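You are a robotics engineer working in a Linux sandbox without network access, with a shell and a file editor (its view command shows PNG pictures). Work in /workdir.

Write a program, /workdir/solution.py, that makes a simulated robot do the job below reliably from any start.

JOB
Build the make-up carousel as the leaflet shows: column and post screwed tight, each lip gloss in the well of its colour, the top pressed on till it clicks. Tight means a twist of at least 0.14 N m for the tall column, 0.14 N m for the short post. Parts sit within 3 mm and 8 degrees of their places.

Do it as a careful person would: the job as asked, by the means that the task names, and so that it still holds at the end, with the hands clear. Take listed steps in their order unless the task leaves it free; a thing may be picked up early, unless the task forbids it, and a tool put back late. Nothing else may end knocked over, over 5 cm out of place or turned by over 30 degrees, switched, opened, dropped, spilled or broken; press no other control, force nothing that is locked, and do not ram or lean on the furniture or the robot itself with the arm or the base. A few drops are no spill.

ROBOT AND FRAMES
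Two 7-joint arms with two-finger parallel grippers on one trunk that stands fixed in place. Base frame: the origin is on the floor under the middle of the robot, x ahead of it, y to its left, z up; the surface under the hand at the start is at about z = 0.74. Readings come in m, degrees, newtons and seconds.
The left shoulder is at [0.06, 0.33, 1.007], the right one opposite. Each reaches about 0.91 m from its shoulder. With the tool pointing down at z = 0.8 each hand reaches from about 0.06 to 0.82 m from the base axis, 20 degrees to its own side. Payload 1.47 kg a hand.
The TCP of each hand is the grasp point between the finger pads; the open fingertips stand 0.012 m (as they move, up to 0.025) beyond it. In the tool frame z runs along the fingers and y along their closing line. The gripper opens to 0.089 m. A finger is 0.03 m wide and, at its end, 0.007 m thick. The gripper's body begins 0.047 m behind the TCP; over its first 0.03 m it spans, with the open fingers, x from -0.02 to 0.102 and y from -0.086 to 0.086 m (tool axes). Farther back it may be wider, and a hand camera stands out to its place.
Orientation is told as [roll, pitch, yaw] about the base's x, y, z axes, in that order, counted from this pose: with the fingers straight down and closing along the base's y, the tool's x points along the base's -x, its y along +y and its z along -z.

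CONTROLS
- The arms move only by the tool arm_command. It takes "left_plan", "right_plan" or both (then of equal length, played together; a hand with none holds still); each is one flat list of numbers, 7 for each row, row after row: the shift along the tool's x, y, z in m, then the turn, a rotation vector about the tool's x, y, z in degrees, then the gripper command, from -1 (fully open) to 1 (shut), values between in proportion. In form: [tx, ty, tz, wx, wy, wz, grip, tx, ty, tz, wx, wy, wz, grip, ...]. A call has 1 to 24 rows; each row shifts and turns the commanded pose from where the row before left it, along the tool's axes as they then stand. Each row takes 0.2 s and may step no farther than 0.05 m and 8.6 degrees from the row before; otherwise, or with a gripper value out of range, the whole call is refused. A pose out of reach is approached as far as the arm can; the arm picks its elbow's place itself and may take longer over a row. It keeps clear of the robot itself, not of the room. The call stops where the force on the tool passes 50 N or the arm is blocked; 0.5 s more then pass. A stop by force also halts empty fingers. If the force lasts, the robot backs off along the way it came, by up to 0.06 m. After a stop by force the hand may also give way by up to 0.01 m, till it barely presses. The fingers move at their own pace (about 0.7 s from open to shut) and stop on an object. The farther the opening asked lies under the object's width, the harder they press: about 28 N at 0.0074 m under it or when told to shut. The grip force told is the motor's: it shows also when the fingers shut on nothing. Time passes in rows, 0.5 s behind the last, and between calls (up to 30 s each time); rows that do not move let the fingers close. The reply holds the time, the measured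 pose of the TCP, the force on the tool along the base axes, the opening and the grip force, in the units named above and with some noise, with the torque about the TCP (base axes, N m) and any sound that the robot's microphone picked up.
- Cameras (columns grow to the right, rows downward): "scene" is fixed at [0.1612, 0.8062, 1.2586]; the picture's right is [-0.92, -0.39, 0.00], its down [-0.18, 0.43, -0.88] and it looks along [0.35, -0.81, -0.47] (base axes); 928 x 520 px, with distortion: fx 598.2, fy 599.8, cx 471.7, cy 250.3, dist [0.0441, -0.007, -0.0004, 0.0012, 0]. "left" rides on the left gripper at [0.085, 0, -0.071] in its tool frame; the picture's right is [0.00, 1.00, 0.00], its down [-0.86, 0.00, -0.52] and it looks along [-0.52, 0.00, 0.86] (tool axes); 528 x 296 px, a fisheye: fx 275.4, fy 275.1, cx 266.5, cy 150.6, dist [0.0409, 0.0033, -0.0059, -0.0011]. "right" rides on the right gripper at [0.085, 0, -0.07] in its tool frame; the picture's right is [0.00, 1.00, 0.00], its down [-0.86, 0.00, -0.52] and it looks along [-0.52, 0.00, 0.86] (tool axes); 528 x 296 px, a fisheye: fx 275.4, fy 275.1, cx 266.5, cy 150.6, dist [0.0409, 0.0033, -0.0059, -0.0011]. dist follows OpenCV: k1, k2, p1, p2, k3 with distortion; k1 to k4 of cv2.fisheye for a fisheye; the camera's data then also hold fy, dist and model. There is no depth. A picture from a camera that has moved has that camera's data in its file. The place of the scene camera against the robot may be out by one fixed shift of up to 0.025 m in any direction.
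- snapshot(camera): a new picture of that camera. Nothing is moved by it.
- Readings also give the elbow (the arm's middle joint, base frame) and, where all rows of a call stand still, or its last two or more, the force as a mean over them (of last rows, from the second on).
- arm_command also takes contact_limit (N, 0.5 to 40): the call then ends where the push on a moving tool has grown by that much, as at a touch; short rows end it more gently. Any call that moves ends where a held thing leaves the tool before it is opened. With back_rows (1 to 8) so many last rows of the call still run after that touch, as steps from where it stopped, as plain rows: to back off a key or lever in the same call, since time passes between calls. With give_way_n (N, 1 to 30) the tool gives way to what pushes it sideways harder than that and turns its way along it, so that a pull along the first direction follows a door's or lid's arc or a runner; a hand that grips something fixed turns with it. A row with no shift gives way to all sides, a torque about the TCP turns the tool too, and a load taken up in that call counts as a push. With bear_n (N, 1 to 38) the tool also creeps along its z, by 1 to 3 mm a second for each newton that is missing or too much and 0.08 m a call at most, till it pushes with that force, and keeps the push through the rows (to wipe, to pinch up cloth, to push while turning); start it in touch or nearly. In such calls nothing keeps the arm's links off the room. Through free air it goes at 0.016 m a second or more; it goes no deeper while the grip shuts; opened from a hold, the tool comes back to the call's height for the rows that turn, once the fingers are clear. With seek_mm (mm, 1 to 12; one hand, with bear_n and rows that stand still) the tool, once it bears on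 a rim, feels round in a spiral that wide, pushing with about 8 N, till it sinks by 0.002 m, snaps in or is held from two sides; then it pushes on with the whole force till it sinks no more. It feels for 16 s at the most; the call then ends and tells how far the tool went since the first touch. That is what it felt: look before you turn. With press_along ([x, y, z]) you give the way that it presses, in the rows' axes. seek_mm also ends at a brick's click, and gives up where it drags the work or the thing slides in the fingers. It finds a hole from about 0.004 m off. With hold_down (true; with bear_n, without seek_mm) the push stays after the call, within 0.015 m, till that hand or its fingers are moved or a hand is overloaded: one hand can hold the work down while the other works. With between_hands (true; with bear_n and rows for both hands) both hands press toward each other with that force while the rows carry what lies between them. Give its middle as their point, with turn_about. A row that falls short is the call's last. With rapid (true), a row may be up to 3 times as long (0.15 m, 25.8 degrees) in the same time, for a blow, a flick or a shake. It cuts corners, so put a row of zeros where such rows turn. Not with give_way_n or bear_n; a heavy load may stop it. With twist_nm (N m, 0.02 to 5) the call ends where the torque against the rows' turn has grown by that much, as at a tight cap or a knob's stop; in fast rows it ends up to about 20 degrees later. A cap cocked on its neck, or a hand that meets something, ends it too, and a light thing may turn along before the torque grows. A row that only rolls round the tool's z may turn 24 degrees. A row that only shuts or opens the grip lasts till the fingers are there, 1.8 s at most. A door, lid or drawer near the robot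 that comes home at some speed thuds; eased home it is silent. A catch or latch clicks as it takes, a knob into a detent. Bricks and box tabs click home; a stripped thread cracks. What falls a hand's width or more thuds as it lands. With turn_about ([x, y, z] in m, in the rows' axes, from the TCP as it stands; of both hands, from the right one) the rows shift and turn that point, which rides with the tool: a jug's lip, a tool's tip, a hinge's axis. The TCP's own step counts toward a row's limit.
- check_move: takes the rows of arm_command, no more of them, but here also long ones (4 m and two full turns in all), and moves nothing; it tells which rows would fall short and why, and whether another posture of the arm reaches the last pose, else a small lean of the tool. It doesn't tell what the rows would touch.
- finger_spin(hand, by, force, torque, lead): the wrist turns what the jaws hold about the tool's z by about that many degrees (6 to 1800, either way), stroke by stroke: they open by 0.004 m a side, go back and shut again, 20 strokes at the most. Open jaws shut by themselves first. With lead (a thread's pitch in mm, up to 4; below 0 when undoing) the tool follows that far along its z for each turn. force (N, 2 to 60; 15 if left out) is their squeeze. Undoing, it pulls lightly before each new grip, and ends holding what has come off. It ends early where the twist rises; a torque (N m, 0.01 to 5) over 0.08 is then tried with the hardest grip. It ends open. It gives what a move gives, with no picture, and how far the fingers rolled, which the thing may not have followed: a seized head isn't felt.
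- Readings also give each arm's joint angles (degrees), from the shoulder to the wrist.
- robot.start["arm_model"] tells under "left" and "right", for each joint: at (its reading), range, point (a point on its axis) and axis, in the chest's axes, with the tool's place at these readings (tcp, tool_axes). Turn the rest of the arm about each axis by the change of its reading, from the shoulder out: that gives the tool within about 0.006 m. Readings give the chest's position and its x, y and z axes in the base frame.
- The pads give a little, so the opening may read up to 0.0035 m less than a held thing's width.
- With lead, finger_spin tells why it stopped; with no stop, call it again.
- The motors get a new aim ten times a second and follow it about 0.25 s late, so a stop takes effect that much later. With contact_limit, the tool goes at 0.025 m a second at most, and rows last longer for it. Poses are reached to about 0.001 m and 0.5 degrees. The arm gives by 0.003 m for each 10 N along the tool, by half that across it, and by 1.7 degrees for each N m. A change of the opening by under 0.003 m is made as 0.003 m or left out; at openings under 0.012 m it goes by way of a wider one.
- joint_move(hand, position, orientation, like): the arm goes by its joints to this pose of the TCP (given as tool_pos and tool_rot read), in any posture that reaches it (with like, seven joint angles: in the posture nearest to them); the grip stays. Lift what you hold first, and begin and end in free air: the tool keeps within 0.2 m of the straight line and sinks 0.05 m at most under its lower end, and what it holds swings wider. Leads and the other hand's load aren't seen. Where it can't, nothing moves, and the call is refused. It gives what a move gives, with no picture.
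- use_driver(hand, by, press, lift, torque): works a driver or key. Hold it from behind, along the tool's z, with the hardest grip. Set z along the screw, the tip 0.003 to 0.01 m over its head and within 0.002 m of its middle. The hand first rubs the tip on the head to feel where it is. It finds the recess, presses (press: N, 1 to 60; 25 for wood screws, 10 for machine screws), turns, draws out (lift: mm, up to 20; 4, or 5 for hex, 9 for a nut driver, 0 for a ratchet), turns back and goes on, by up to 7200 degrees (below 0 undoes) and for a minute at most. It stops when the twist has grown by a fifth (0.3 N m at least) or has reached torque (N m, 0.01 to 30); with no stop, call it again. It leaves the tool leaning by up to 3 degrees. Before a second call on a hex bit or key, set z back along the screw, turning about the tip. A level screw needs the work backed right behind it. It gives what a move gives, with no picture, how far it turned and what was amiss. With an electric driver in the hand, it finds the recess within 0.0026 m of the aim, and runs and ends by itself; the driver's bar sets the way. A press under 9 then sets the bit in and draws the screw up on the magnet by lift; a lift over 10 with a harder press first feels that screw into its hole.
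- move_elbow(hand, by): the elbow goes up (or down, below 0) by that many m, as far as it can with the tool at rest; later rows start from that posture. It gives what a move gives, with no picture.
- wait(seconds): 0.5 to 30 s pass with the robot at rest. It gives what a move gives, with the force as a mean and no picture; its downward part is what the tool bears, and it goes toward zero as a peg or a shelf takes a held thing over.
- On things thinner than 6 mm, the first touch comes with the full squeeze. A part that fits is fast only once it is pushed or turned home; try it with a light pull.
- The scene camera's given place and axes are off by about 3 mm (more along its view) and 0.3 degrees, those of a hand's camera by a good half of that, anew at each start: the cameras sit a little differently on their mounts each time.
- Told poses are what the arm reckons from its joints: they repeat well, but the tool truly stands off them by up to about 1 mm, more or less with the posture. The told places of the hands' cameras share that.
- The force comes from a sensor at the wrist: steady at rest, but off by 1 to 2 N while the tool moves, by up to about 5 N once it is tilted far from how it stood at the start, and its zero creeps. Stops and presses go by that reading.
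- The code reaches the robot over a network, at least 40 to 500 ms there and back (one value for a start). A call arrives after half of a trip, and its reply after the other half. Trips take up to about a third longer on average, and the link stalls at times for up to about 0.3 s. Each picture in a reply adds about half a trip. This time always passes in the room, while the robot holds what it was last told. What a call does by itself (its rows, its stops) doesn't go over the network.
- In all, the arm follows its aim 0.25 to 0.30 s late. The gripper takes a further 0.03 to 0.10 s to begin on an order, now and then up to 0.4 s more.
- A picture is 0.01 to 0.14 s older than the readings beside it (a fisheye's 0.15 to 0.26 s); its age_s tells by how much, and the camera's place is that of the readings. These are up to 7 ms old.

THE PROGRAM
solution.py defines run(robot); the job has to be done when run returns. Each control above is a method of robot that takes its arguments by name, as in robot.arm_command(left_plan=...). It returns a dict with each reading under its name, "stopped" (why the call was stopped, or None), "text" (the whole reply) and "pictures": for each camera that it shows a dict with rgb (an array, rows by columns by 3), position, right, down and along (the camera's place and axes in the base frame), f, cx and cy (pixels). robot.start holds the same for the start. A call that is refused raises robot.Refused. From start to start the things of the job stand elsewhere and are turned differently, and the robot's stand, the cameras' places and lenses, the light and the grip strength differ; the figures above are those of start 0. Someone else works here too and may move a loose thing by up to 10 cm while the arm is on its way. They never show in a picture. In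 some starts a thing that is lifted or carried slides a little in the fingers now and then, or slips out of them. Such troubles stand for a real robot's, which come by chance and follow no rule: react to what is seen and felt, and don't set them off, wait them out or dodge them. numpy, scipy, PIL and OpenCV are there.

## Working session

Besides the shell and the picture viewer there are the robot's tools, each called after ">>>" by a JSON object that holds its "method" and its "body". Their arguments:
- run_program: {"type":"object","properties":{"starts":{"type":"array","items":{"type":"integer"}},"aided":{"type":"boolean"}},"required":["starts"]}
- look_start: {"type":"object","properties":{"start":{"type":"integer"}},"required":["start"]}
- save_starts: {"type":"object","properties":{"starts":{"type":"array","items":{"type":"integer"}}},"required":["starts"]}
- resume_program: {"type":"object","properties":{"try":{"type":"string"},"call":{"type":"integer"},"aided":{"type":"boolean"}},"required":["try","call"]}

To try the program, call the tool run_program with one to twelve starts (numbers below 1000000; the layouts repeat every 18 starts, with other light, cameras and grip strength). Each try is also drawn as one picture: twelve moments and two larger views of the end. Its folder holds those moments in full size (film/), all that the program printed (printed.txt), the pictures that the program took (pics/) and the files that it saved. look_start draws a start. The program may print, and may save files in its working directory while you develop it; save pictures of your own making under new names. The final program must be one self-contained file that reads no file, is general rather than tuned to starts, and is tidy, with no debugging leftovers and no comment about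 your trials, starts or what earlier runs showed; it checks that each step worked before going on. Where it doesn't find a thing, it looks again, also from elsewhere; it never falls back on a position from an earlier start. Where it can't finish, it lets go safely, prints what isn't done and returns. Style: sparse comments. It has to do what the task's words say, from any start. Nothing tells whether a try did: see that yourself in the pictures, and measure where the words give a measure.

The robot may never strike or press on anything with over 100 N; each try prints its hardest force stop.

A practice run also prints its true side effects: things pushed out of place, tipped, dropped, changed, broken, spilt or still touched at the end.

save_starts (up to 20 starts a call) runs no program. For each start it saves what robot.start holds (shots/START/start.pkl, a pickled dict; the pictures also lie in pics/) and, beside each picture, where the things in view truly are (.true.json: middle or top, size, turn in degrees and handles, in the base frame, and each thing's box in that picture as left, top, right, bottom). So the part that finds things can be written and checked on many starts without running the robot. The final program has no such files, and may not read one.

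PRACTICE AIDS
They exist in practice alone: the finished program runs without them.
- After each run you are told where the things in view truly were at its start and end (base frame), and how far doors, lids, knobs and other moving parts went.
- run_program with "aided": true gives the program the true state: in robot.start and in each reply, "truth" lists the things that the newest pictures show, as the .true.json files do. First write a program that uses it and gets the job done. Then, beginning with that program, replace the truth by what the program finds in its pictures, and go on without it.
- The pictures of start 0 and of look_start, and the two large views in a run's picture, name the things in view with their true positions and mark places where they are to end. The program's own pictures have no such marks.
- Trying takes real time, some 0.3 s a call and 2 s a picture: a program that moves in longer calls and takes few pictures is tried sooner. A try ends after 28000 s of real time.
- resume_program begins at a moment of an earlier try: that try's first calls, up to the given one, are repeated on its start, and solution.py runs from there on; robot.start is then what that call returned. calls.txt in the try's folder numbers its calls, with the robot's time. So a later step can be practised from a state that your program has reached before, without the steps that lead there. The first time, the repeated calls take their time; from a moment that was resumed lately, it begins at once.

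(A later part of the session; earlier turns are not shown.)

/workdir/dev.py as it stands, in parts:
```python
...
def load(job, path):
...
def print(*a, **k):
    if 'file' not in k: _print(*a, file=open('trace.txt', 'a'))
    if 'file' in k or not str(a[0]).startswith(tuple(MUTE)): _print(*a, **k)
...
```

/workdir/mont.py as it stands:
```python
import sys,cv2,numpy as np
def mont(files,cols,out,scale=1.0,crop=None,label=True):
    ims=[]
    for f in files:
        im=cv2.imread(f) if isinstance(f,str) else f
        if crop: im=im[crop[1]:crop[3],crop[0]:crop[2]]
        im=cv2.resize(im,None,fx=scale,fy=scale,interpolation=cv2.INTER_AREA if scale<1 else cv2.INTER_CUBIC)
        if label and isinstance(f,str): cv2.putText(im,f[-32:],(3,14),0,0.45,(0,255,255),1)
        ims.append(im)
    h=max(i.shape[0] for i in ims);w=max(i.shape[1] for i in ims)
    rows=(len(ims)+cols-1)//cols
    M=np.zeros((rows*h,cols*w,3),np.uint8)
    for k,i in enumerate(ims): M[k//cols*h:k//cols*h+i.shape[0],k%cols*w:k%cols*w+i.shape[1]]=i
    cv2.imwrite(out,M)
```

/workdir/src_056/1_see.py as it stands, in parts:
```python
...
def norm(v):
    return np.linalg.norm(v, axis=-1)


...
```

View /workdir/v/e056_hand.png

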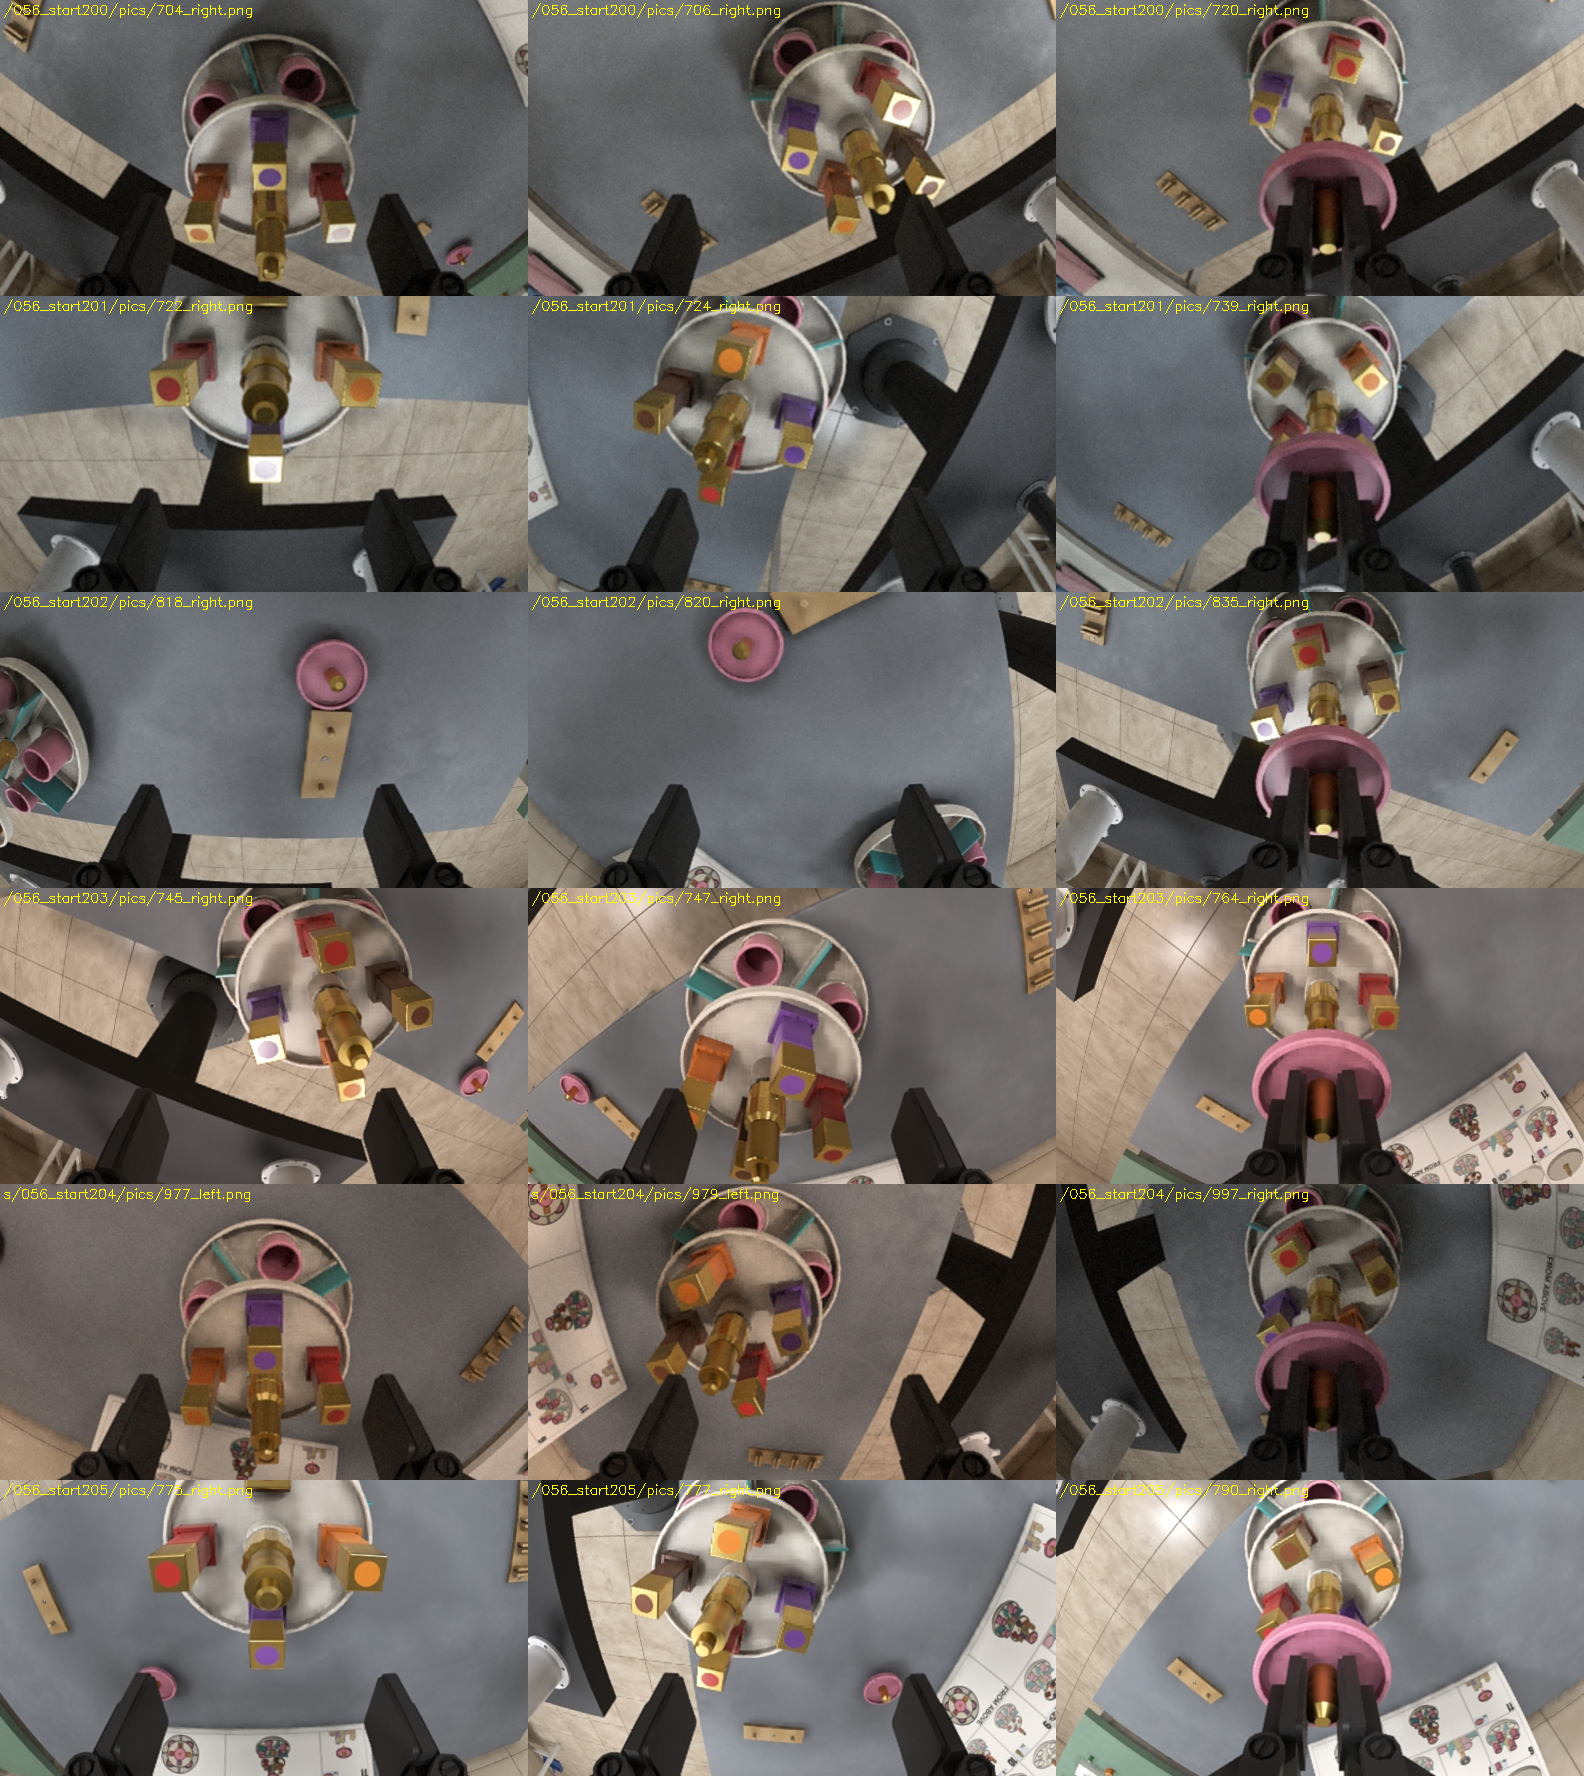

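View /workdir/v/e056_end.png

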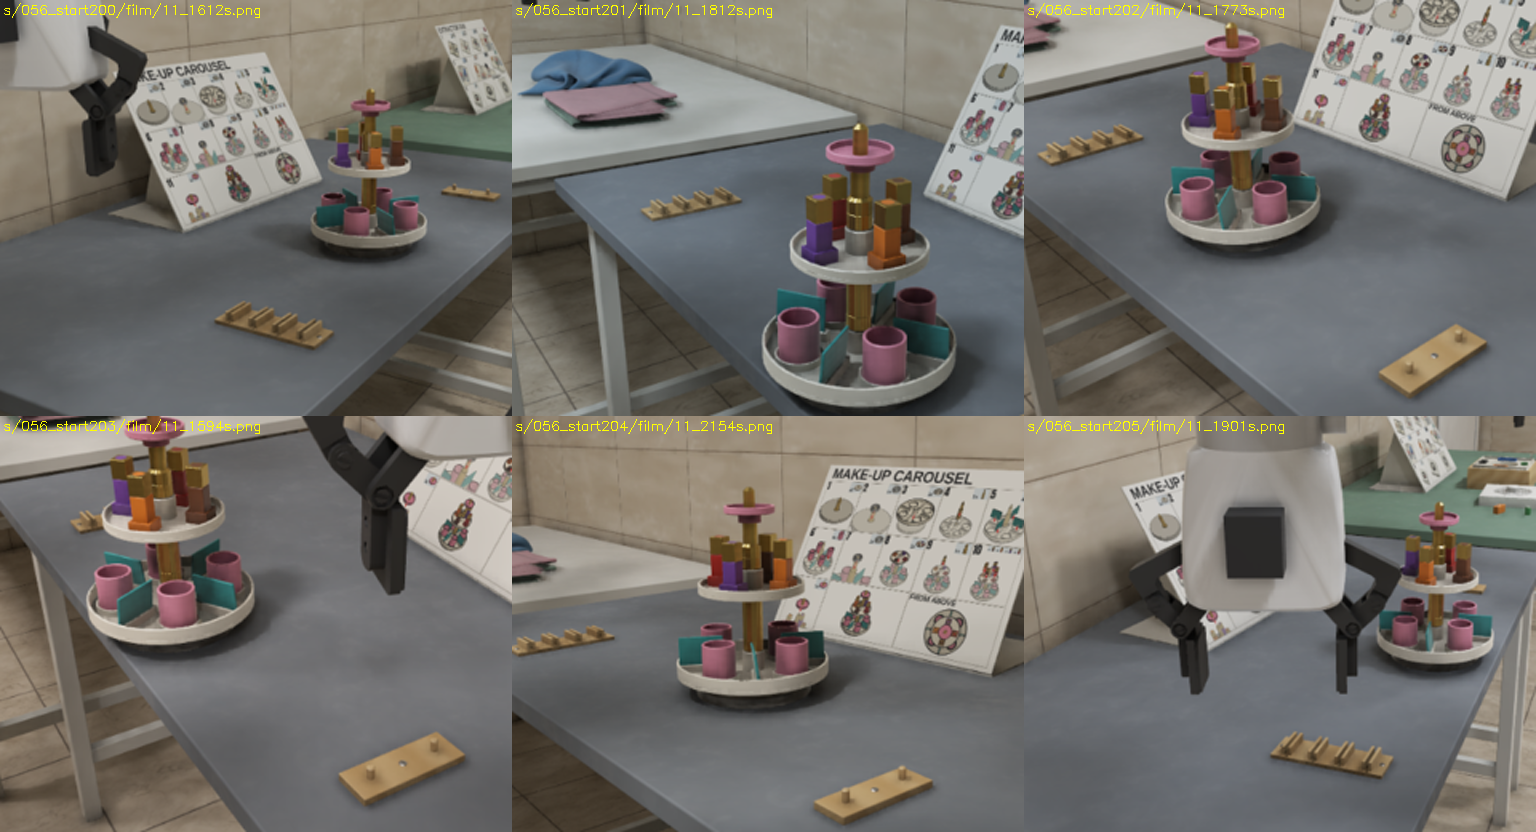

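```bash
cd /workdir && python3 - <<'EOF'
import glob,json,numpy as np
from mont import mont
p=sorted(glob.glob('runs/056_start204/pics/*.png'),key=lambda f:int(f.split('/')[-1].split('_')[0]))
tgt=np.array([0.608,0.054,0.80]); sc=[]
for f in p[-45:]:
    j=json.load(open(f[:-4]+'.json')); c=np.array(j['position']); d=tgt-c
    out=(c[:2]-[0.575,-0.001])@np.array([0.515,0.857])
    ang=np.degrees(np.arccos(d@np.array(j['along'])/np.linalg.norm(d)))
    if ang<32: sc.append((out,f))
sc.sort(reverse=True); print(sc[:4])
mont([f for _,f in sc[:2]],2,'v/d204.png',1.3)
EOF
```

```text
[(np.float64(0.10546550000000005), 'runs/056_start204/pics/893_right.png'), (np.float64(0.08148030000000002), 'runs/056_start204/pics/806_right.png'), (np.float64(0.0746153), 'runs/056_start204/pics/997_right.png'), (np.float64(0.07173840000000002), 'runs/056_start204/pics/891_right.png')]
```

View /workdir/v/d204.png

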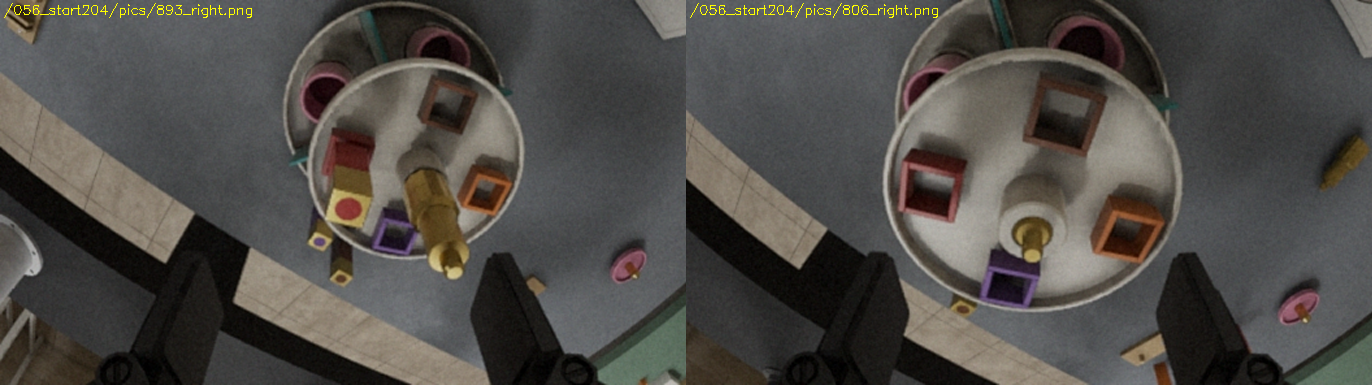

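>>> {"method": "run_program", "body": {"starts": [206,207,208,209,210,211]}}

```text
start 206: the program ran to its end; ended at 1974 s after 826 calls; force stops 0; side effects: none; picture: runs/057_start206/film.png
truly, at the start (base frame, m): carousel foot middle [0.546, -0.105, 0.773], turned -77.0 degrees; bearing ring middle [0.405, -0.081, 0.744], turned 84.0 degrees; bearing ring middle [0.704, -0.138, 0.744], turned -86.0 degrees; divider middle [0.428, 0.28, 0.768], turned -90.0 degrees; brush pot middle [0.701, -0.022, 0.763], turned -126.0 degrees; divider middle [0.461, 0.28, 0.768], turned -90.0 degrees; brush pot middle [0.701, -0.203, 0.763], turned -124.0 degrees; divider middle [0.5, 0.28, 0.768], turned -90.0 degrees; brush pot middle [0.433, 0.403, 0.763], turned 105.0 degrees; divider middle [0.536, 0.28, 0.768], turned -90.0 degrees; brush pot middle [0.374, 0.333, 0.763], turned 24.0 degrees; lip gloss middle [0.573, -0.468, 0.771], turned 111.0 degrees; lip gloss middle [0.719, -0.273, 0.771], turned 164.0 degrees; lip gloss middle [0.559, -0.541, 0.771], turned 160.0 degrees; lip gloss middle [0.393, -0.45, 0.771], turned -65.0 degrees; large deck middle [0.484, 0.11, 0.754], turned -83.0 degrees
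truly, at the end (base frame, m): carousel foot middle [0.486, -0.09, 0.773], turned -70.0 degrees; bearing ring middle [0.486, -0.091, 0.865], turned -75.0 degrees; divider middle [0.463, -0.151, 0.791], turned -111.0 degrees; brush pot middle [0.511, -0.147, 0.792], turned 1.0 degrees; divider middle [0.509, -0.03, 0.791], turned -111.0 degrees; brush pot middle [0.46, -0.034, 0.792], turned -85.0 degrees; divider middle [0.426, -0.069, 0.791], turned 159.0 degrees; brush pot middle [0.43, -0.116, 0.792], turned 38.0 degrees; divider middle [0.546, -0.111, 0.791], turned -21.0 degrees; brush pot middle [0.543, -0.064, 0.792], turned 45.0 degrees; lip gloss middle [0.517, -0.058, 0.904], turned -134.0 degrees; lip gloss middle [0.552, -0.183, 0.749], turned 56.0 degrees; lip gloss middle [0.455, -0.122, 0.904], turned -134.0 degrees; lip gloss middle [0.518, -0.12, 0.904], turned 136.0 degrees; large deck middle [0.486, -0.09, 0.779], turned 159.0 degrees; small deck middle [0.486, -0.09, 0.883], turned 46.0 degrees
Trying again: the large deck slipped out of the fingers.
Trying again: the large deck didn't go home.
Trying again: the ring slipped out of the fingers.
Trying again: the purple lip gloss slipped out of the fingers.
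Trying again: the purple lip gloss isn't where it should be.
Trying again: the purple lip gloss isn't where it should be.
Trying again: the purple lip gloss isn't where it should be.
Trying again: the purple lip gloss isn't where it should be.
Trying again: the purple lip gloss isn't where it should be.
Trying again: the purple lip gloss isn't where it should be.
Trying again: the purple lip gloss isn't where it should be.
Trying again: the purple lip gloss isn't where it should be.
Trying again: the purple lip gloss isn't where it should be.
Trying again: the purple lip gloss isn't where it should be.
Trying again: the purple lip gloss isn't where it should be.
Trying again: the purple lip gloss isn't where it should be.
Stopped, as the purple lip gloss isn't where it should be. Not fitted: purple, top.

start 207: the program ran to its end; ended at 1640 s after 699 calls; force stops 0; side effects: none; picture: runs/057_start207/film.png
truly, at the start (base frame, m): carousel foot middle [0.56, -0.15, 0.773], turned -90.0 degrees; bearing ring middle [0.71, -0.227, 0.744], turned -126.0 degrees; bearing ring middle [0.404, -0.36, 0.744], turned -105.0 degrees; divider middle [0.427, 0.23, 0.768], turned -90.0 degrees; brush pot middle [0.415, -0.103, 0.763], turned 103.0 degrees; divider middle [0.461, 0.23, 0.768], turned -90.0 degrees; brush pot middle [0.694, -0.004, 0.763], turned -19.0 degrees; divider middle [0.499, 0.23, 0.768], turned -90.0 degrees; brush pot middle [0.698, 0.169, 0.763], turned 120.0 degrees; divider middle [0.535, 0.23, 0.768], turned -90.0 degrees; brush pot middle [0.641, 0.273, 0.763], turned -136.0 degrees; lip gloss middle [0.391, -0.45, 0.771], turned -105.0 degrees; lip gloss middle [0.727, -0.061, 0.771], turned 88.0 degrees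; lip gloss middle [0.674, -0.479, 0.771], turned -67.0 degrees; lip gloss middle [0.529, -0.584, 0.771], turned -100.0 degrees; large deck middle [0.53, 0.049, 0.754], turned -88.0 degrees
truly, at the end (base frame, m): carousel foot middle [0.442, -0.131, 0.773], turned -70.0 degrees; bearing ring middle [0.443, -0.131, 0.865], turned -109.0 degrees; divider middle [0.422, -0.071, 0.791], turned 110.0 degrees; brush pot middle [0.499, -0.157, 0.792], turned 5.0 degrees; divider middle [0.504, -0.111, 0.791], turned 20.0 degrees; brush pot middle [0.468, -0.075, 0.792], turned -58.0 degrees; divider middle [0.467, -0.192, 0.791], turned -70.0 degrees; brush pot middle [0.386, -0.106, 0.792], turned 20.0 degrees; divider middle [0.381, -0.152, 0.791], turned -160.0 degrees; brush pot middle [0.416, -0.188, 0.792], turned -175.0 degrees; lip gloss middle [0.482, -0.151, 0.904], turned -26.0 degrees; lip gloss middle [0.462, -0.091, 0.904], turned 154.0 degrees; lip gloss middle [0.403, -0.112, 0.904], turned 64.0 degrees; lip gloss middle [0.423, -0.171, 0.904], turned -116.0 degrees; large deck middle [0.442, -0.132, 0.779], turned -70.0 degrees; small deck middle [0.443, -0.131, 0.883], turned -26.0 degrees
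Trying again: the red lip gloss has slid in the fingers.
The carousel is built.

start 208: the program ran to its end; ended at 1734 s after 699 calls; force stops 0; side effects: none; picture: runs/057_start208/film.png
truly, at the start (base frame, m): carousel foot middle [0.56, -0.1, 0.773], turned -90.0 degrees; bearing ring middle [0.715, 0.061, 0.744], turned -89.0 degrees; bearing ring middle [0.439, -0.084, 0.744], turned -146.0 degrees; divider middle [0.428, 0.28, 0.768], turned -90.0 degrees; brush pot middle [0.675, -0.041, 0.763], turned 172.0 degrees; divider middle [0.461, 0.28, 0.768], turned -90.0 degrees; brush pot middle [0.786, 0.096, 0.763], turned -23.0 degrees; divider middle [0.5, 0.28, 0.768], turned -90.0 degrees; brush pot middle [0.364, 0.258, 0.763], turned -77.0 degrees; divider middle [0.536, 0.28, 0.768], turned -90.0 degrees; brush pot middle [0.684, 0.378, 0.763], turned -167.0 degrees; lip gloss middle [0.382, -0.274, 0.771], turned -84.0 degrees; lip gloss middle [0.383, -0.377, 0.771], turned -17.0 degrees; lip gloss middle [0.648, -0.35, 0.771], turned 160.0 degrees; lip gloss middle [0.387, -0.214, 0.771], turned 13.0 degrees; large deck middle [0.504, 0.117, 0.754], turned -87.0 degrees
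truly, at the end (base frame, m): carousel foot middle [0.494, -0.084, 0.773], turned -98.0 degrees; divider middle [0.431, -0.096, 0.791], turned -172.0 degrees; brush pot middle [0.544, -0.121, 0.792], turned -1.0 degrees; divider middle [0.558, -0.077, 0.791], turned 8.0 degrees; brush pot middle [0.531, -0.034, 0.792], turned -163.0 degrees; divider middle [0.483, -0.021, 0.791], turned 98.0 degrees; brush pot middle [0.444, -0.048, 0.792], turned -67.0 degrees; divider middle [0.506, -0.148, 0.791], turned -82.0 degrees; brush pot middle [0.457, -0.134, 0.792], turned 110.0 degrees; lip gloss middle [0.538, -0.081, 0.904], turned -176.0 degrees; lip gloss middle [0.491, -0.04, 0.904], turned -85.0 degrees; lip gloss middle [0.45, -0.088, 0.904], turned -86.0 degrees; lip gloss middle [0.498, -0.128, 0.904], turned 4.0 degrees; large deck middle [0.494, -0.084, 0.779], turned -82.0 degrees; small deck middle [0.495, -0.084, 0.883], turned 4.0 degrees; tall column middle [0.494, -0.084, 0.852], turned -65.0 degrees
Trying again: the red lip gloss has moved.
The carousel is built.

start 209: the program ran to its end; ended at 1666 s after 763 calls; force stops 0; side effects: none; picture: runs/057_start209/film.png
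truly, at the start (base frame, m): carousel foot middle [0.608, 0.066, 0.773], turned -91.0 degrees; bearing ring middle [0.753, 0.081, 0.744], turned 134.0 degrees; bearing ring middle [0.463, 0.018, 0.744], turned 139.0 degrees; divider middle [0.478, 0.43, 0.768], turned -90.0 degrees; brush pot middle [0.762, 0.011, 0.763], turned -135.0 degrees; divider middle [0.511, 0.43, 0.768], turned -90.0 degrees; brush pot middle [0.66, -0.056, 0.763], turned -101.0 degrees; divider middle [0.55, 0.43, 0.768], turned -90.0 degrees; brush pot middle [0.747, 0.325, 0.763], turned -36.0 degrees; divider middle [0.586, 0.43, 0.768], turned -90.0 degrees; brush pot middle [0.634, 0.5, 0.763], turned -29.0 degrees; lip gloss middle [0.655, -0.119, 0.771], turned 125.0 degrees; lip gloss middle [0.597, -0.4, 0.771], turned 23.0 degrees; lip gloss middle [0.657, -0.19, 0.771], turned -175.0 degrees; lip gloss middle [0.711, -0.205, 0.771], turned 144.0 degrees; large deck middle [0.557, 0.263, 0.754], turned -90.0 degrees
truly, at the end (base frame, m): carousel foot middle [0.518, 0.058, 0.773], turned -128.0 degrees; divider middle [0.572, 0.022, 0.791], turned -35.0 degrees; brush pot middle [0.456, 0.047, 0.792], turned -112.0 degrees; divider middle [0.467, 0.096, 0.791], turned 145.0 degrees; brush pot middle [0.528, -0.003, 0.792], turned 88.0 degrees; divider middle [0.554, 0.112, 0.791], turned -125.0 degrees; brush pot middle [0.579, 0.068, 0.792], turned -146.0 degrees; divider middle [0.482, 0.004, 0.791], turned -125.0 degrees; brush pot middle [0.507, 0.119, 0.792], turned -35.0 degrees; lip gloss middle [0.492, 0.094, 0.904], turned 36.0 degrees; lip gloss middle [0.482, 0.032, 0.904], turned 126.0 degrees; lip gloss middle [0.544, 0.022, 0.904], turned -54.0 degrees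; lip gloss middle [0.554, 0.083, 0.904], turned 126.0 degrees; large deck middle [0.518, 0.058, 0.779], turned -125.0 degrees; small deck middle [0.518, 0.058, 0.883], turned 126.0 degrees; tall column middle [0.518, 0.058, 0.852], turned -51.0 degrees
Trying again: the large deck slipped out of the fingers.
Trying again: the divider slipped out of the fingers.
Trying again: the ring slipped out of the fingers.
The carousel is built.

start 210: the program ran to its end; ended at 1555 s after 720 calls; force stops 0; side effects: none; picture: runs/057_start210/film.png
truly, at the start (base frame, m): carousel foot middle [0.595, -0.048, 0.773], turned 90.0 degrees; bearing ring middle [0.461, -0.091, 0.744], turned -134.0 degrees; bearing ring middle [0.433, -0.187, 0.744], turned -116.0 degrees; divider middle [0.478, 0.38, 0.768], turned -90.0 degrees; brush pot middle [0.728, 0.145, 0.763], turned -5.0 degrees; divider middle [0.511, 0.38, 0.768], turned -90.0 degrees; brush pot middle [0.691, 0.357, 0.763], turned -7.0 degrees; divider middle [0.55, 0.38, 0.768], turned -90.0 degrees; brush pot middle [0.605, 0.076, 0.763], turned -174.0 degrees; divider middle [0.586, 0.38, 0.768], turned -90.0 degrees; brush pot middle [0.651, 0.436, 0.763], turned 173.0 degrees; lip gloss middle [0.442, -0.321, 0.771], turned 88.0 degrees; lip gloss middle [0.72, -0.024, 0.771], turned 127.0 degrees; lip gloss middle [0.724, 0.019, 0.771], turned -25.0 degrees; lip gloss middle [0.75, -0.138, 0.771], turned 176.0 degrees; large deck middle [0.538, 0.224, 0.754], turned -82.0 degrees
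truly, at the end (base frame, m): carousel foot middle [0.467, 0.049, 0.773], turned 52.0 degrees; divider middle [0.415, 0.088, 0.791], turned -39.0 degrees; brush pot middle [0.529, 0.057, 0.792], turned -106.0 degrees; divider middle [0.506, 0.101, 0.791], turned -129.0 degrees; brush pot middle [0.459, 0.111, 0.792], turned 49.0 degrees; divider middle [0.518, 0.01, 0.791], turned -39.0 degrees; brush pot middle [0.474, -0.013, 0.792], turned 58.0 degrees; divider middle [0.429, -0.002, 0.791], turned -129.0 degrees; brush pot middle [0.406, 0.043, 0.792], turned -73.0 degrees; lip gloss middle [0.495, 0.015, 0.904], turned -141.0 degrees; lip gloss middle [0.501, 0.077, 0.904], turned 129.0 degrees; lip gloss middle [0.44, 0.083, 0.904], turned -51.0 degrees; lip gloss middle [0.433, 0.021, 0.904], turned -141.0 degrees; large deck middle [0.467, 0.049, 0.779], turned -129.0 degrees; small deck middle [0.467, 0.049, 0.883], turned -51.0 degrees; tall column middle [0.467, 0.049, 0.852], turned -52.0 degrees
Trying again: the pot slipped out of the fingers.
Trying again: the pot slipped out of the fingers.
The carousel is built.

start 211: the program ran to its end; ended at 1813 s after 780 calls; force stops 0; side effects: none; picture: runs/057_start211/film.png
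truly, at the start (base frame, m): carousel foot middle [0.51, -0.1, 0.773], turned -90.0 degrees; bearing ring middle [0.343, -0.09, 0.744], turned -53.0 degrees; bearing ring middle [0.401, -0.077, 0.744], turned 176.0 degrees; divider middle [0.378, 0.28, 0.768], turned -90.0 degrees; brush pot middle [0.637, -0.251, 0.763], turned -117.0 degrees; divider middle [0.411, 0.28, 0.768], turned -90.0 degrees; brush pot middle [0.789, 0.088, 0.763], turned 86.0 degrees; divider middle [0.45, 0.28, 0.768], turned -90.0 degrees; brush pot middle [0.699, 0.102, 0.763], turned -43.0 degrees; divider middle [0.486, 0.28, 0.768], turned -90.0 degrees; brush pot middle [0.638, 0.218, 0.763], turned 104.0 degrees; lip gloss middle [0.415, -0.497, 0.771], turned 164.0 degrees; lip gloss middle [0.407, -0.132, 0.771], turned -75.0 degrees; lip gloss middle [0.666, -0.405, 0.771], turned -84.0 degrees; lip gloss middle [0.607, 0.057, 0.771], turned -51.0 degrees; large deck middle [0.46, 0.112, 0.754], turned -89.0 degrees
truly, at the end (base frame, m): carousel foot middle [0.525, -0.066, 0.773], turned -92.0 degrees; divider middle [0.505, -0.126, 0.791], turned -106.0 degrees; brush pot middle [0.555, -0.119, 0.792], turned 121.0 degrees; divider middle [0.464, -0.046, 0.791], turned -16.0 degrees; brush pot middle [0.471, -0.095, 0.792], turned 90.0 degrees; divider middle [0.545, -0.004, 0.791], turned 74.0 degrees; brush pot middle [0.495, -0.011, 0.792], turned -15.0 degrees; divider middle [0.587, -0.085, 0.791], turned -16.0 degrees; brush pot middle [0.579, -0.035, 0.792], turned -120.0 degrees; lip gloss middle [0.566, -0.083, 0.904], turned 157.0 degrees; lip gloss middle [0.542, -0.025, 0.904], turned -22.0 degrees; lip gloss middle [0.485, -0.049, 0.904], turned -22.0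 degrees; lip gloss middle [0.509, -0.107, 0.904], turned -23.0 degrees; large deck middle [0.525, -0.065, 0.779], turned -106.0 degrees; small deck middle [0.525, -0.066, 0.883], turned -23.0 degrees; tall column middle [0.525, -0.066, 0.852], turned -11.0 degrees
Trying again: the column slipped out of the fingers.
Trying again: the divider slipped out of the fingers.
The carousel is built.
```

```bash
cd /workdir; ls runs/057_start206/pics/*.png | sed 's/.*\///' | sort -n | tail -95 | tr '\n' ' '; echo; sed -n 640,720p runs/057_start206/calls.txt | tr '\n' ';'
```

```text
437_right.png 445_right.png 458_right.png 460_right.png 462_right.png 464_right.png 466_right.png 474_right.png 487_right.png 489_right.png 491_right.png 493_right.png 495_right.png 503_right.png 505_right.png 507_right.png 511_right.png 513_right.png 515_right.png 522_right.png 539_right.png 542_right.png 544_right.png 546_right.png 548_right.png 555_right.png 576_right.png 578_right.png 580_right.png 582_right.png 584_right.png 598_right.png 600_right.png 603_right.png 610_right.png 628_right.png 630_right.png 632_right.png 641_right.png 656_right.png 658_right.png 661_right.png 663_right.png 665_right.png 672_right.png 683_right.png 685_right.png 687_right.png 689_right.png 691_right.png 699_right.png 709_right.png 711_right.png 713_right.png 716_right.png 718_right.png 726_right.png 728_right.png 730_right.png 738_right.png 740_right.png 742_right.png 751_right.png 753_right.png 755_right.png 763_right.png 765_right.png 767_right.png 775_right.png 777_right.png 780_right.png 788_right.png 790_right.png 792_right.png 800_right.png 802_right.png 804_right.png 813_right.png 815_right.png 817_right.png 825_right.png 827_right.png 829_right.png 837_right.png 839_right.png 841_right.png 850_right.png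 852_right.png 854_right.png 862_right.png 864_right.png 866_right.png 874_right.png 876_right.png 879_right.png 
640 1460.4 s arm_command;641 1460.6 s snapshot;642 1461.8 s arm_command;643 1462.7 s arm_command;644 1465.0 s arm_command;645 1465.8 s arm_command;646 1469.7 s arm_command;647 1472.2 s arm_command;648 1473.3 s arm_command;649 1475.0 s arm_command;650 1476.7 s arm_command;651 1476.9 s snapshot;652 1480.7 s arm_command;653 1480.9 s snapshot;654 1485.2 s arm_command;655 1485.4 s snapshot;656 1490.8 s arm_command;657 1491.0 s snapshot;658 1494.6 s arm_command;659 1494.8 s snapshot;660 1497.0 s arm_command;661 1499.7 s arm_command;662 1500.7 s arm_command;663 1502.4 s arm_command;664 1503.5 s arm_command;665 1506.0 s arm_command;666 1508.5 s arm_command;667 1508.7 s snapshot;668 1513.5 s arm_command;669 1513.7 s snapshot;670 1518.4 s arm_command;671 1518.6 s snapshot;672 1524.5 s arm_command;673 1528.2 s arm_command;674 1530.6 s arm_command;675 1533.2 s arm_command;676 1538.4 s arm_command;677 1539.8 s arm_command;678 1544.3 s arm_command;679 1544.4 s snapshot;680 1549.2 s arm_command;681 1549.4 s snapshot;682 1554.2 s arm_command;683 1554.4 s snapshot;684 1560.3 s arm_command;685 1564.2 s arm_command;686 1565.7 s arm_command;687 1567.5 s arm_command;688 1572.6 s arm_command;689 1574.1 s arm_command;690 1578.2 s arm_command;691 1578.4 s snapshot;692 1583.2 s arm_command;693 1583.3 s snapshot;694 1588.2 s arm_command;695 1588.4 s snapshot;696 1593.7 s arm_command;697 1597.4 s arm_command;698 1600.0 s arm_command;699 1602.2 s arm_command;700 1607.4 s arm_command;701 1608.9 s arm_command;702 1613.4 s arm_command;703 1613.6 s snapshot;704 1618.4 s arm_command;705 1618.5 s snapshot;706 1623.3 s arm_command;707 1623.5 s snapshot;708 1629.2 s arm_command;709 1632.9 s arm_command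;710 1636.3 s arm_command;711 1638.0 s arm_command;712 1643.1 s arm_command;713 1644.4 s arm_command;714 1648.9 s arm_command;715 1649.1 s snapshot;716 1653.9 s arm_command;717 1654.1 s snapshot;718 1658.9 s arm_command;719 1659.1 s snapshot;720 1664.8 s arm_command;
```

View /workdir/runs/057_start206/film.png

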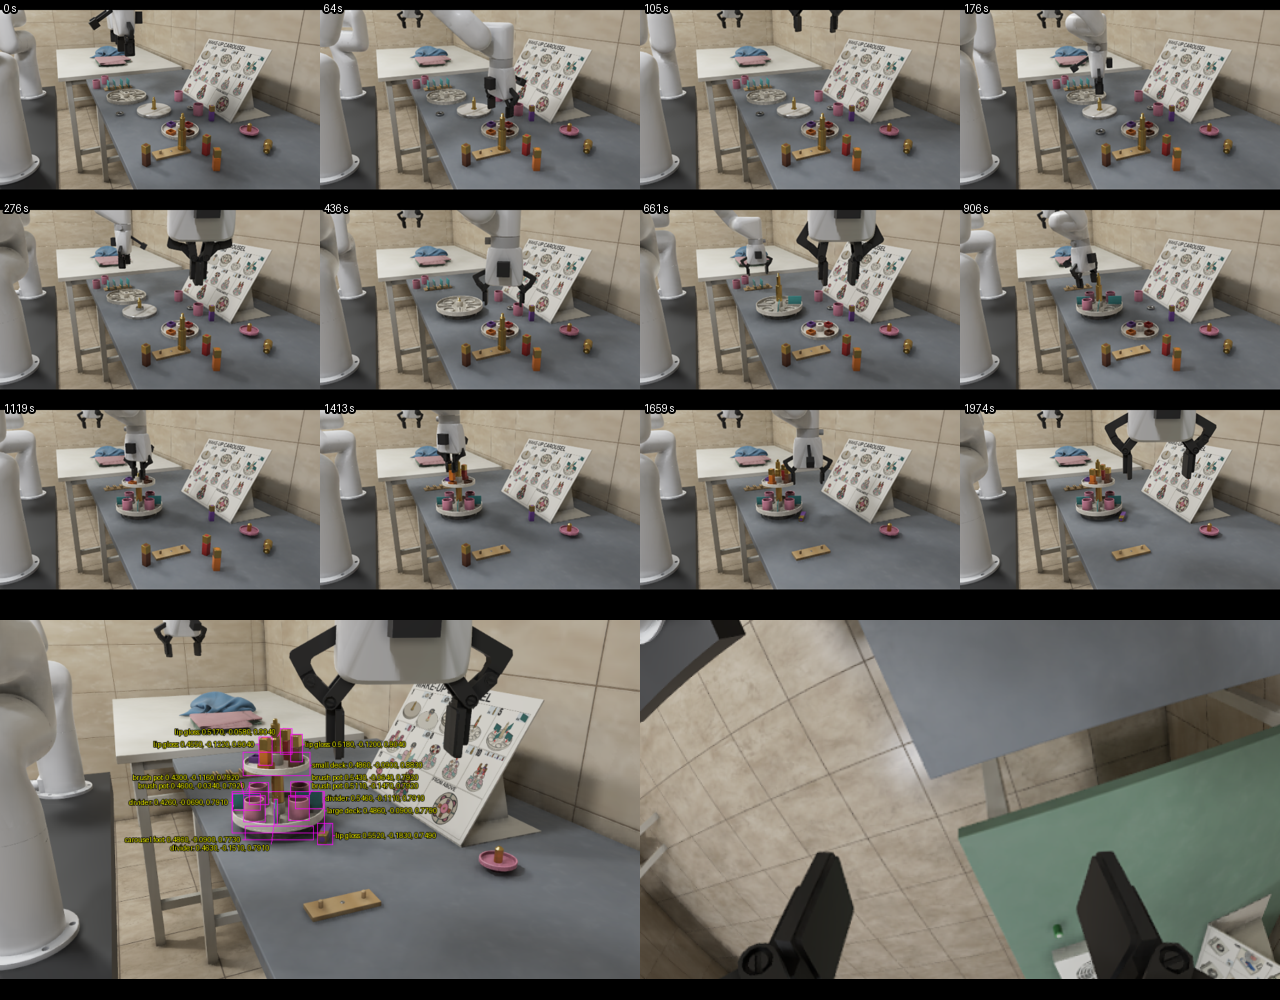

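```bash
cd /workdir && python3 -c "
from mont import mont
mont([f'runs/057_start206/pics/{n}_right.png' for n in (728,740,753,765,777,790,802,815,827,839,852,876)],3,'v/g206.png',1.0)"; cat off.py; sed -n 80,260p dev.py
```

```text
"""offline job from a saved state"""
import glob,json
exec(''.join(open(f).read() for f in sorted(glob.glob('/workdir/src/[1-9]_*.py')))+open('/workdir/dev.py').read())
print=_print
def trace(*a): pass
class Fake:
    start=pickle.load(open('/workdir/shots/0/start.pkl','rb'))
    class Refused(Exception): pass
def offline(path):
    b=Job(Fake); load(b,path)
    for a in b.arms: a.tool=a.aim
    return b
def pics(run): return sorted(glob.glob(f'/workdir/runs/{run}/pics/*.png'),key=lambda f:int(f.split('/')[-1].split('_')[0]))[3:]
def view_of(b,f,opening=.0888):
    d=json.load(open(f[:-4]+'.json'));d['rgb']=cv2.imread(f)[:,:,::-1]
    return View(d,b.arms['right' in f.split('/')[-1]].eye,opening)
def hmap(b):
    H=b.table.heights(b.parts);im=cv2.applyColorMap(np.uint8(np.clip(np.sqrt(H/.25),0,1)*255),cv2.COLORMAP_TURBO);im[b.table.top==0]//=2;return im[::-1,::-1].copy()
    T, sh = fit(p.shape, arm.tool @ arm.hold, [v], (3, .5, 3, .3, 8, 1), frame=arm.tool, reaches=(8, 6, 4, 3, 2, 1.5))
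    trace('inhand', v, p.shape, T, f"{tag} {sh:.2f} {dif(arm.hold, inv(arm.tool) @ T)} world {vec(T)} F{arm.force}")
def drop(b, part, xy, h=.06, speed=.03, lean=0):
    arm = b.pick(part, b.plan(part, top_grasps(part, 24)))
    T = moved(arm.aim, *(np.r_[xy, TABLE + h] - (arm.aim @ arm.hold)[:3, 3]))
    d = (T - arm.aim)[:3, 3] * [1, 1, 0]; d = d / norm(d) * speed if norm(d) > .001 else np.array([speed, 0, 0])
    b.travel(arm, moved(T, *-4.5 * d))
    poses = [moved(T, *(k - 3.5) * d) for k in range(6)]
    plan = arm.rows(poses); rows = np.array(list(plan.values())[0]).reshape(-1, 7); rows[2:, 6] = jaws(arm.width + .008)
    arm.note(b.robot.arm_command(**{list(plan)[0]: rows.ravel().tolist()})); arm.aim = poses[-1]; arm.grip = rows[-1, 6]; arm.width = np.inf
def loose(b, kind, k=0):
    L = [p for p in b.every(kind) if p.on is None]; return L[k % len(L)]
def truth_near(p):
    if not TRUTH: return ''
    t = min(TRUTH, key=lambda t: norm(np.array(t['centre']) - p.middle)); return f"truth {t['name'][:12]} {(np.array(t['centre']) - p.middle) * 1e3} tilt {t.get('tilt')} vs {between(UP, p.T[:3, 2]):.0f}"
def dropon(b, kind, spots, at=None):
    """static drops at (radius mm, bearing, height mm) round the carousel (or round `at`)"""
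    for k, (r, a, h) in enumerate(spots):
        p = loose(b, kind, k)
        try:
            def go():
                place = pose(*((at or b.one('foot')).middle[:2] + pose(yaw=a)[:2, 0] * r * MM), TABLE + h * MM, yaw=37 * k)
                arm = b.fetch(p, [moved(place, z=.05)], 24)
                T = b.best_place(arm, [moved(place, z=.05) @ t for t in turns(p)])
                T = moved(T, z=-.05) @ inv(arm.hold)
                b.travel(arm, moved(T, z=max(0, rise([T], arm.outline(), b.heights(.006))[0] + .004)))
                print('DROP', p, vec(arm.tool @ arm.hold))
                arm.width = np.inf; h_, arm.held = arm.held, None; arm.set_opening(arm.opening + .01); arm.held = h_
            b.persist(go)
            b.persist(lambda: None)
            print('FOUND', p, vec(p.T), truth_near(p)); save(b, f'found{TRACE[0]}')
            arm = b.nearest_arm(p.middle)
            trace('fell', b.look_from(arm, tool_at(*p.middle[:2], TABLE + .12, 120 * arm.side)), p.shape, p.T, str(p))
            def mend():
                b.clear_site()
                for bother in (2.5, 8, 8):
                    if p.T[2, 2] < .98 or p.T[2, 3] > TABLE + .003: b.shift(p, bother)
                arm = b.nearest_arm(p.middle)
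                b.sight(p, b.look_from(arm, tool_at(*p.middle[:2], TABLE + .13, 120 * arm.side)))
            b.persist(mend); print('MENDED', p, vec(p.T))
        except Trouble as t:
            print('FAILED', p, t); raise Halt
def standtest(b, n=10):
    def release(arm, T, variant):
        part, arm.held = arm.held, None
        b.update(part, T)
        if arm.width < .01 and variant:
            arm.set_opening(.0065)
            arm.line(moved(arm.aim, z=.03), .003)
        else: arm.set_opening(arm.width + SLACK)
        arm.line(moved(arm.aim, z=part.corners[:, 2].max() + 0.04 - arm.aim[2, 3]), 0.01)
    p = loose(b, 'divider', 0)
    for k in range(n):
        b.release = lambda arm, T: release(arm, T, k % 2)
        was = p.upright
        b.persist(b.shift, p, 8)
        arm = b.active; w = arm.width
        v = b.look_from(arm, tool_at(*p.middle[:2], TABLE + .11, 120 * arm.side))
        t = min((t for t in TRUTH if 'divider' in t['name']), key=lambda t: norm(np.array(t['centre']) - p.middle))
        up = t['centre'][2] > TABLE + .015
        print('STAND', k, 'variant', k % 2, 'width %.3f' % w, 'meant', p.upright, 'stands', up, (np.array(t['centre']) - p.middle) * 1e3)
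        if up and k % 3 == 2:
            arm.grip = 1.; T = tool_at(*p.middle[:2], TABLE + .035 + fingertip(0), 0); T = turned(T, wrap(bearing(p.T[:, 0]) - 120 * arm.side, 180) + 120 * arm.side)
            b.travel(arm, moved(T @ pose(y=.025), z=.05)); arm.line(T @ pose(y=.025), .01); arm.line(T @ pose(y=-.005), .005); arm.line(moved(arm.aim, z=.05)); up = False
        if not up and p.upright: b.doubted.append(p); b.recover()
def flattest(b):
    """lets each divider fall on the table, then installs it"""
    for k in range(4):
        p = loose(b, 'divider', k)
        xy = b.site + (p.middle[:2] - b.site) * (.5 + .04 * k)
        def go():
            arm = b.pick(p, b.plan(p, top_grasps(p, 24)))
            b.travel(arm, turned(moved(arm.aim, *(np.r_[xy, TABLE + .04] - (arm.aim @ arm.hold)[:3, 3])), 40 * k * arm.side))
            arm.width = np.inf; arm.held = None; arm.set_opening(.03); arm.held = p
        b.persist(go); b.persist(lambda: None); print('FOUND', vec(p.T), truth_near(p))
        b.persist(b.install, *STEPS[b.done]); b.done += 1; save(b, b.done); print('IN', truth_near(p))
class Clumsy(Job):
    """drops things near the end of the carry to the carousel"""
    drops = {}
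    def travel(self, arm, goal):
        if arm.held and self.done in self.drops and arm.held.kind == STEPS[self.done][0] and self.every('foot') and norm(goal[:2, 3] - self.site) < .2 and goal[2, 3] > TABLE + .1 and sys._getframe(1).f_code.co_name in ('install', 'hover'):
            d = self.drops.pop(self.done)
            for other in self.arms:
                if other is not arm and norm((other.aim - self.parking(other))[:3, 3]) > 0.01: self.drive(other, self.parking(other))
            self.active = arm
            way = sum(self.route(arm, goal), [])
            k = max(1, min(i for i, T in enumerate(way) if norm((T - goal)[:2, 3]) <= d + 1e-6))
            if k > 8: arm.play(way[:k - 8])
            poses = way[max(0, k - 8):k + 2]
            plan = arm.rows(poses); rows = np.array(list(plan.values())[0]).reshape(-1, 7); rows[min(8, k):, 6] = jaws(arm.width + .008)
            arm.note(self.robot.arm_command(**{list(plan)[0]: rows.ravel().tolist()})); arm.aim = poses[-1]; arm.grip = rows[-1, 6]; arm.width = np.inf
            print('DROP', arm.held, 'd %.0f' % (d * 1e3), vec(arm.tool @ arm.hold))
            raise Trouble(f'dropped {arm.held}')
        return super().travel(arm, goal)
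    def search(self, part):
        super().search(part); print('DROP found', part, '%.2f' % part.score, vec(part.T), truth_near(part))
def clumsy(robot, steps, halts=12):
    b = Clumsy(Spy(robot)); HALTS[0] = halts
    rng = np.random.default_rng(int(abs(robot.start['left_tool_pos'][0] + robot.start['right_tool_pos'][1] * 7) * 1e5))
    b.drops = {k: rng.uniform(0, .13) for k in steps(rng)}
    try:
        b.prepare(); save(b, 0); b.build(); b.finish(); print('BUILT')
    except Halt: pass
    except Trouble as t: print('GAVE UP', t)
def collect(robot):
    b = Job(Spy(robot)); truth = robot.start['truth']; b.prepare(); save(b, 0); out = []
    for p in b.every('column', *GLOSSES):
        arm = b.nearest_arm(p.middle); shots = []
        for roll in (30, 105, 180, 255, 330):
            try: b.hover(arm, tool_at(*p.middle[:2], p.corners[:, 2].max() + .04, bearing(p.middle - arm.shoulder) + arm.side * roll))
            except Trouble: continue
            r = b.robot.snapshot(camera=arm.name); shots.append((r['pictures'][arm.name], r.get('truth')))
        out.append((b.parts.index(p), b.arms.index(arm), shots))
    pickle.dump(out, open('shots.pkl', 'wb'))
def slippy(robot, chance, halts=40):
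    """drops held things after a random stretch of the carry"""
    rng = np.random.default_rng(int(np.asarray(robot.start['pictures']['left']['rgb']).sum()))
    play0, search0 = Arm.play, Job.search
    def play(self, poses, rest=0, **opt):
        poses = list(poses)
        if self.held and getattr(self, 'tag', None) is not self.hold:
            self.tag, self.fuse = self.hold, rng.uniform(.02, .36) if rng.random() < chance(self.held.kind) / (1 + 2 * getattr(self.held, 'drops', 0)) else 9
        if self.held and poses and not opt and sys._getframe(2).f_code.co_name in ('pick', 'drive'):
            run = np.cumsum(norm(np.diff([T[:3, 3] for T in [self.aim] + poses], axis=0)))
            if run[-1] > self.fuse:
                k = int(np.argmax(run > self.fuse)); poses = (poses + poses[-1:])[:k + 2]; self.fuse = 9
                plan = self.rows(poses); rows = np.array(list(plan.values())[0]).reshape(-1, 7); rows[k:, 6] = jaws(self.width + .008)
                self.note(self.robot.arm_command(**{list(plan)[0]: rows.ravel().tolist()})); self.aim = self.tool if self.stopped else poses[-1]; self.grip = rows[-1, 6]
                self.held.drops = getattr(self.held, 'drops', 0) + 1
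                print('DROP', self.held, vec(self.tool @ self.hold), 'r %.0f' % (1e3 * norm(self.tool[:2, 3] - b.site)))
                raise self.loss()
            self.fuse -= run[-1]
        return play0(self, poses, rest, **opt)
    def search(self, part):
        search0(self, part); print('DROP found', part, vec(part.T), truth_near(part))
    Arm.play, Job.search = play, search
    b = Job(Spy(robot)); HALTS[0] = halts; MUTE.append('Trying')
    try:
        b.prepare(); save(b, 0); b.build(); b.finish(); print('BUILT')
    except Halt: pass
    except Trouble as t: print('GAVE UP', t)
    print('drops', sum(getattr(p, 'drops', 0) for p in b.parts), 'retries', halts - HALTS[0])
```

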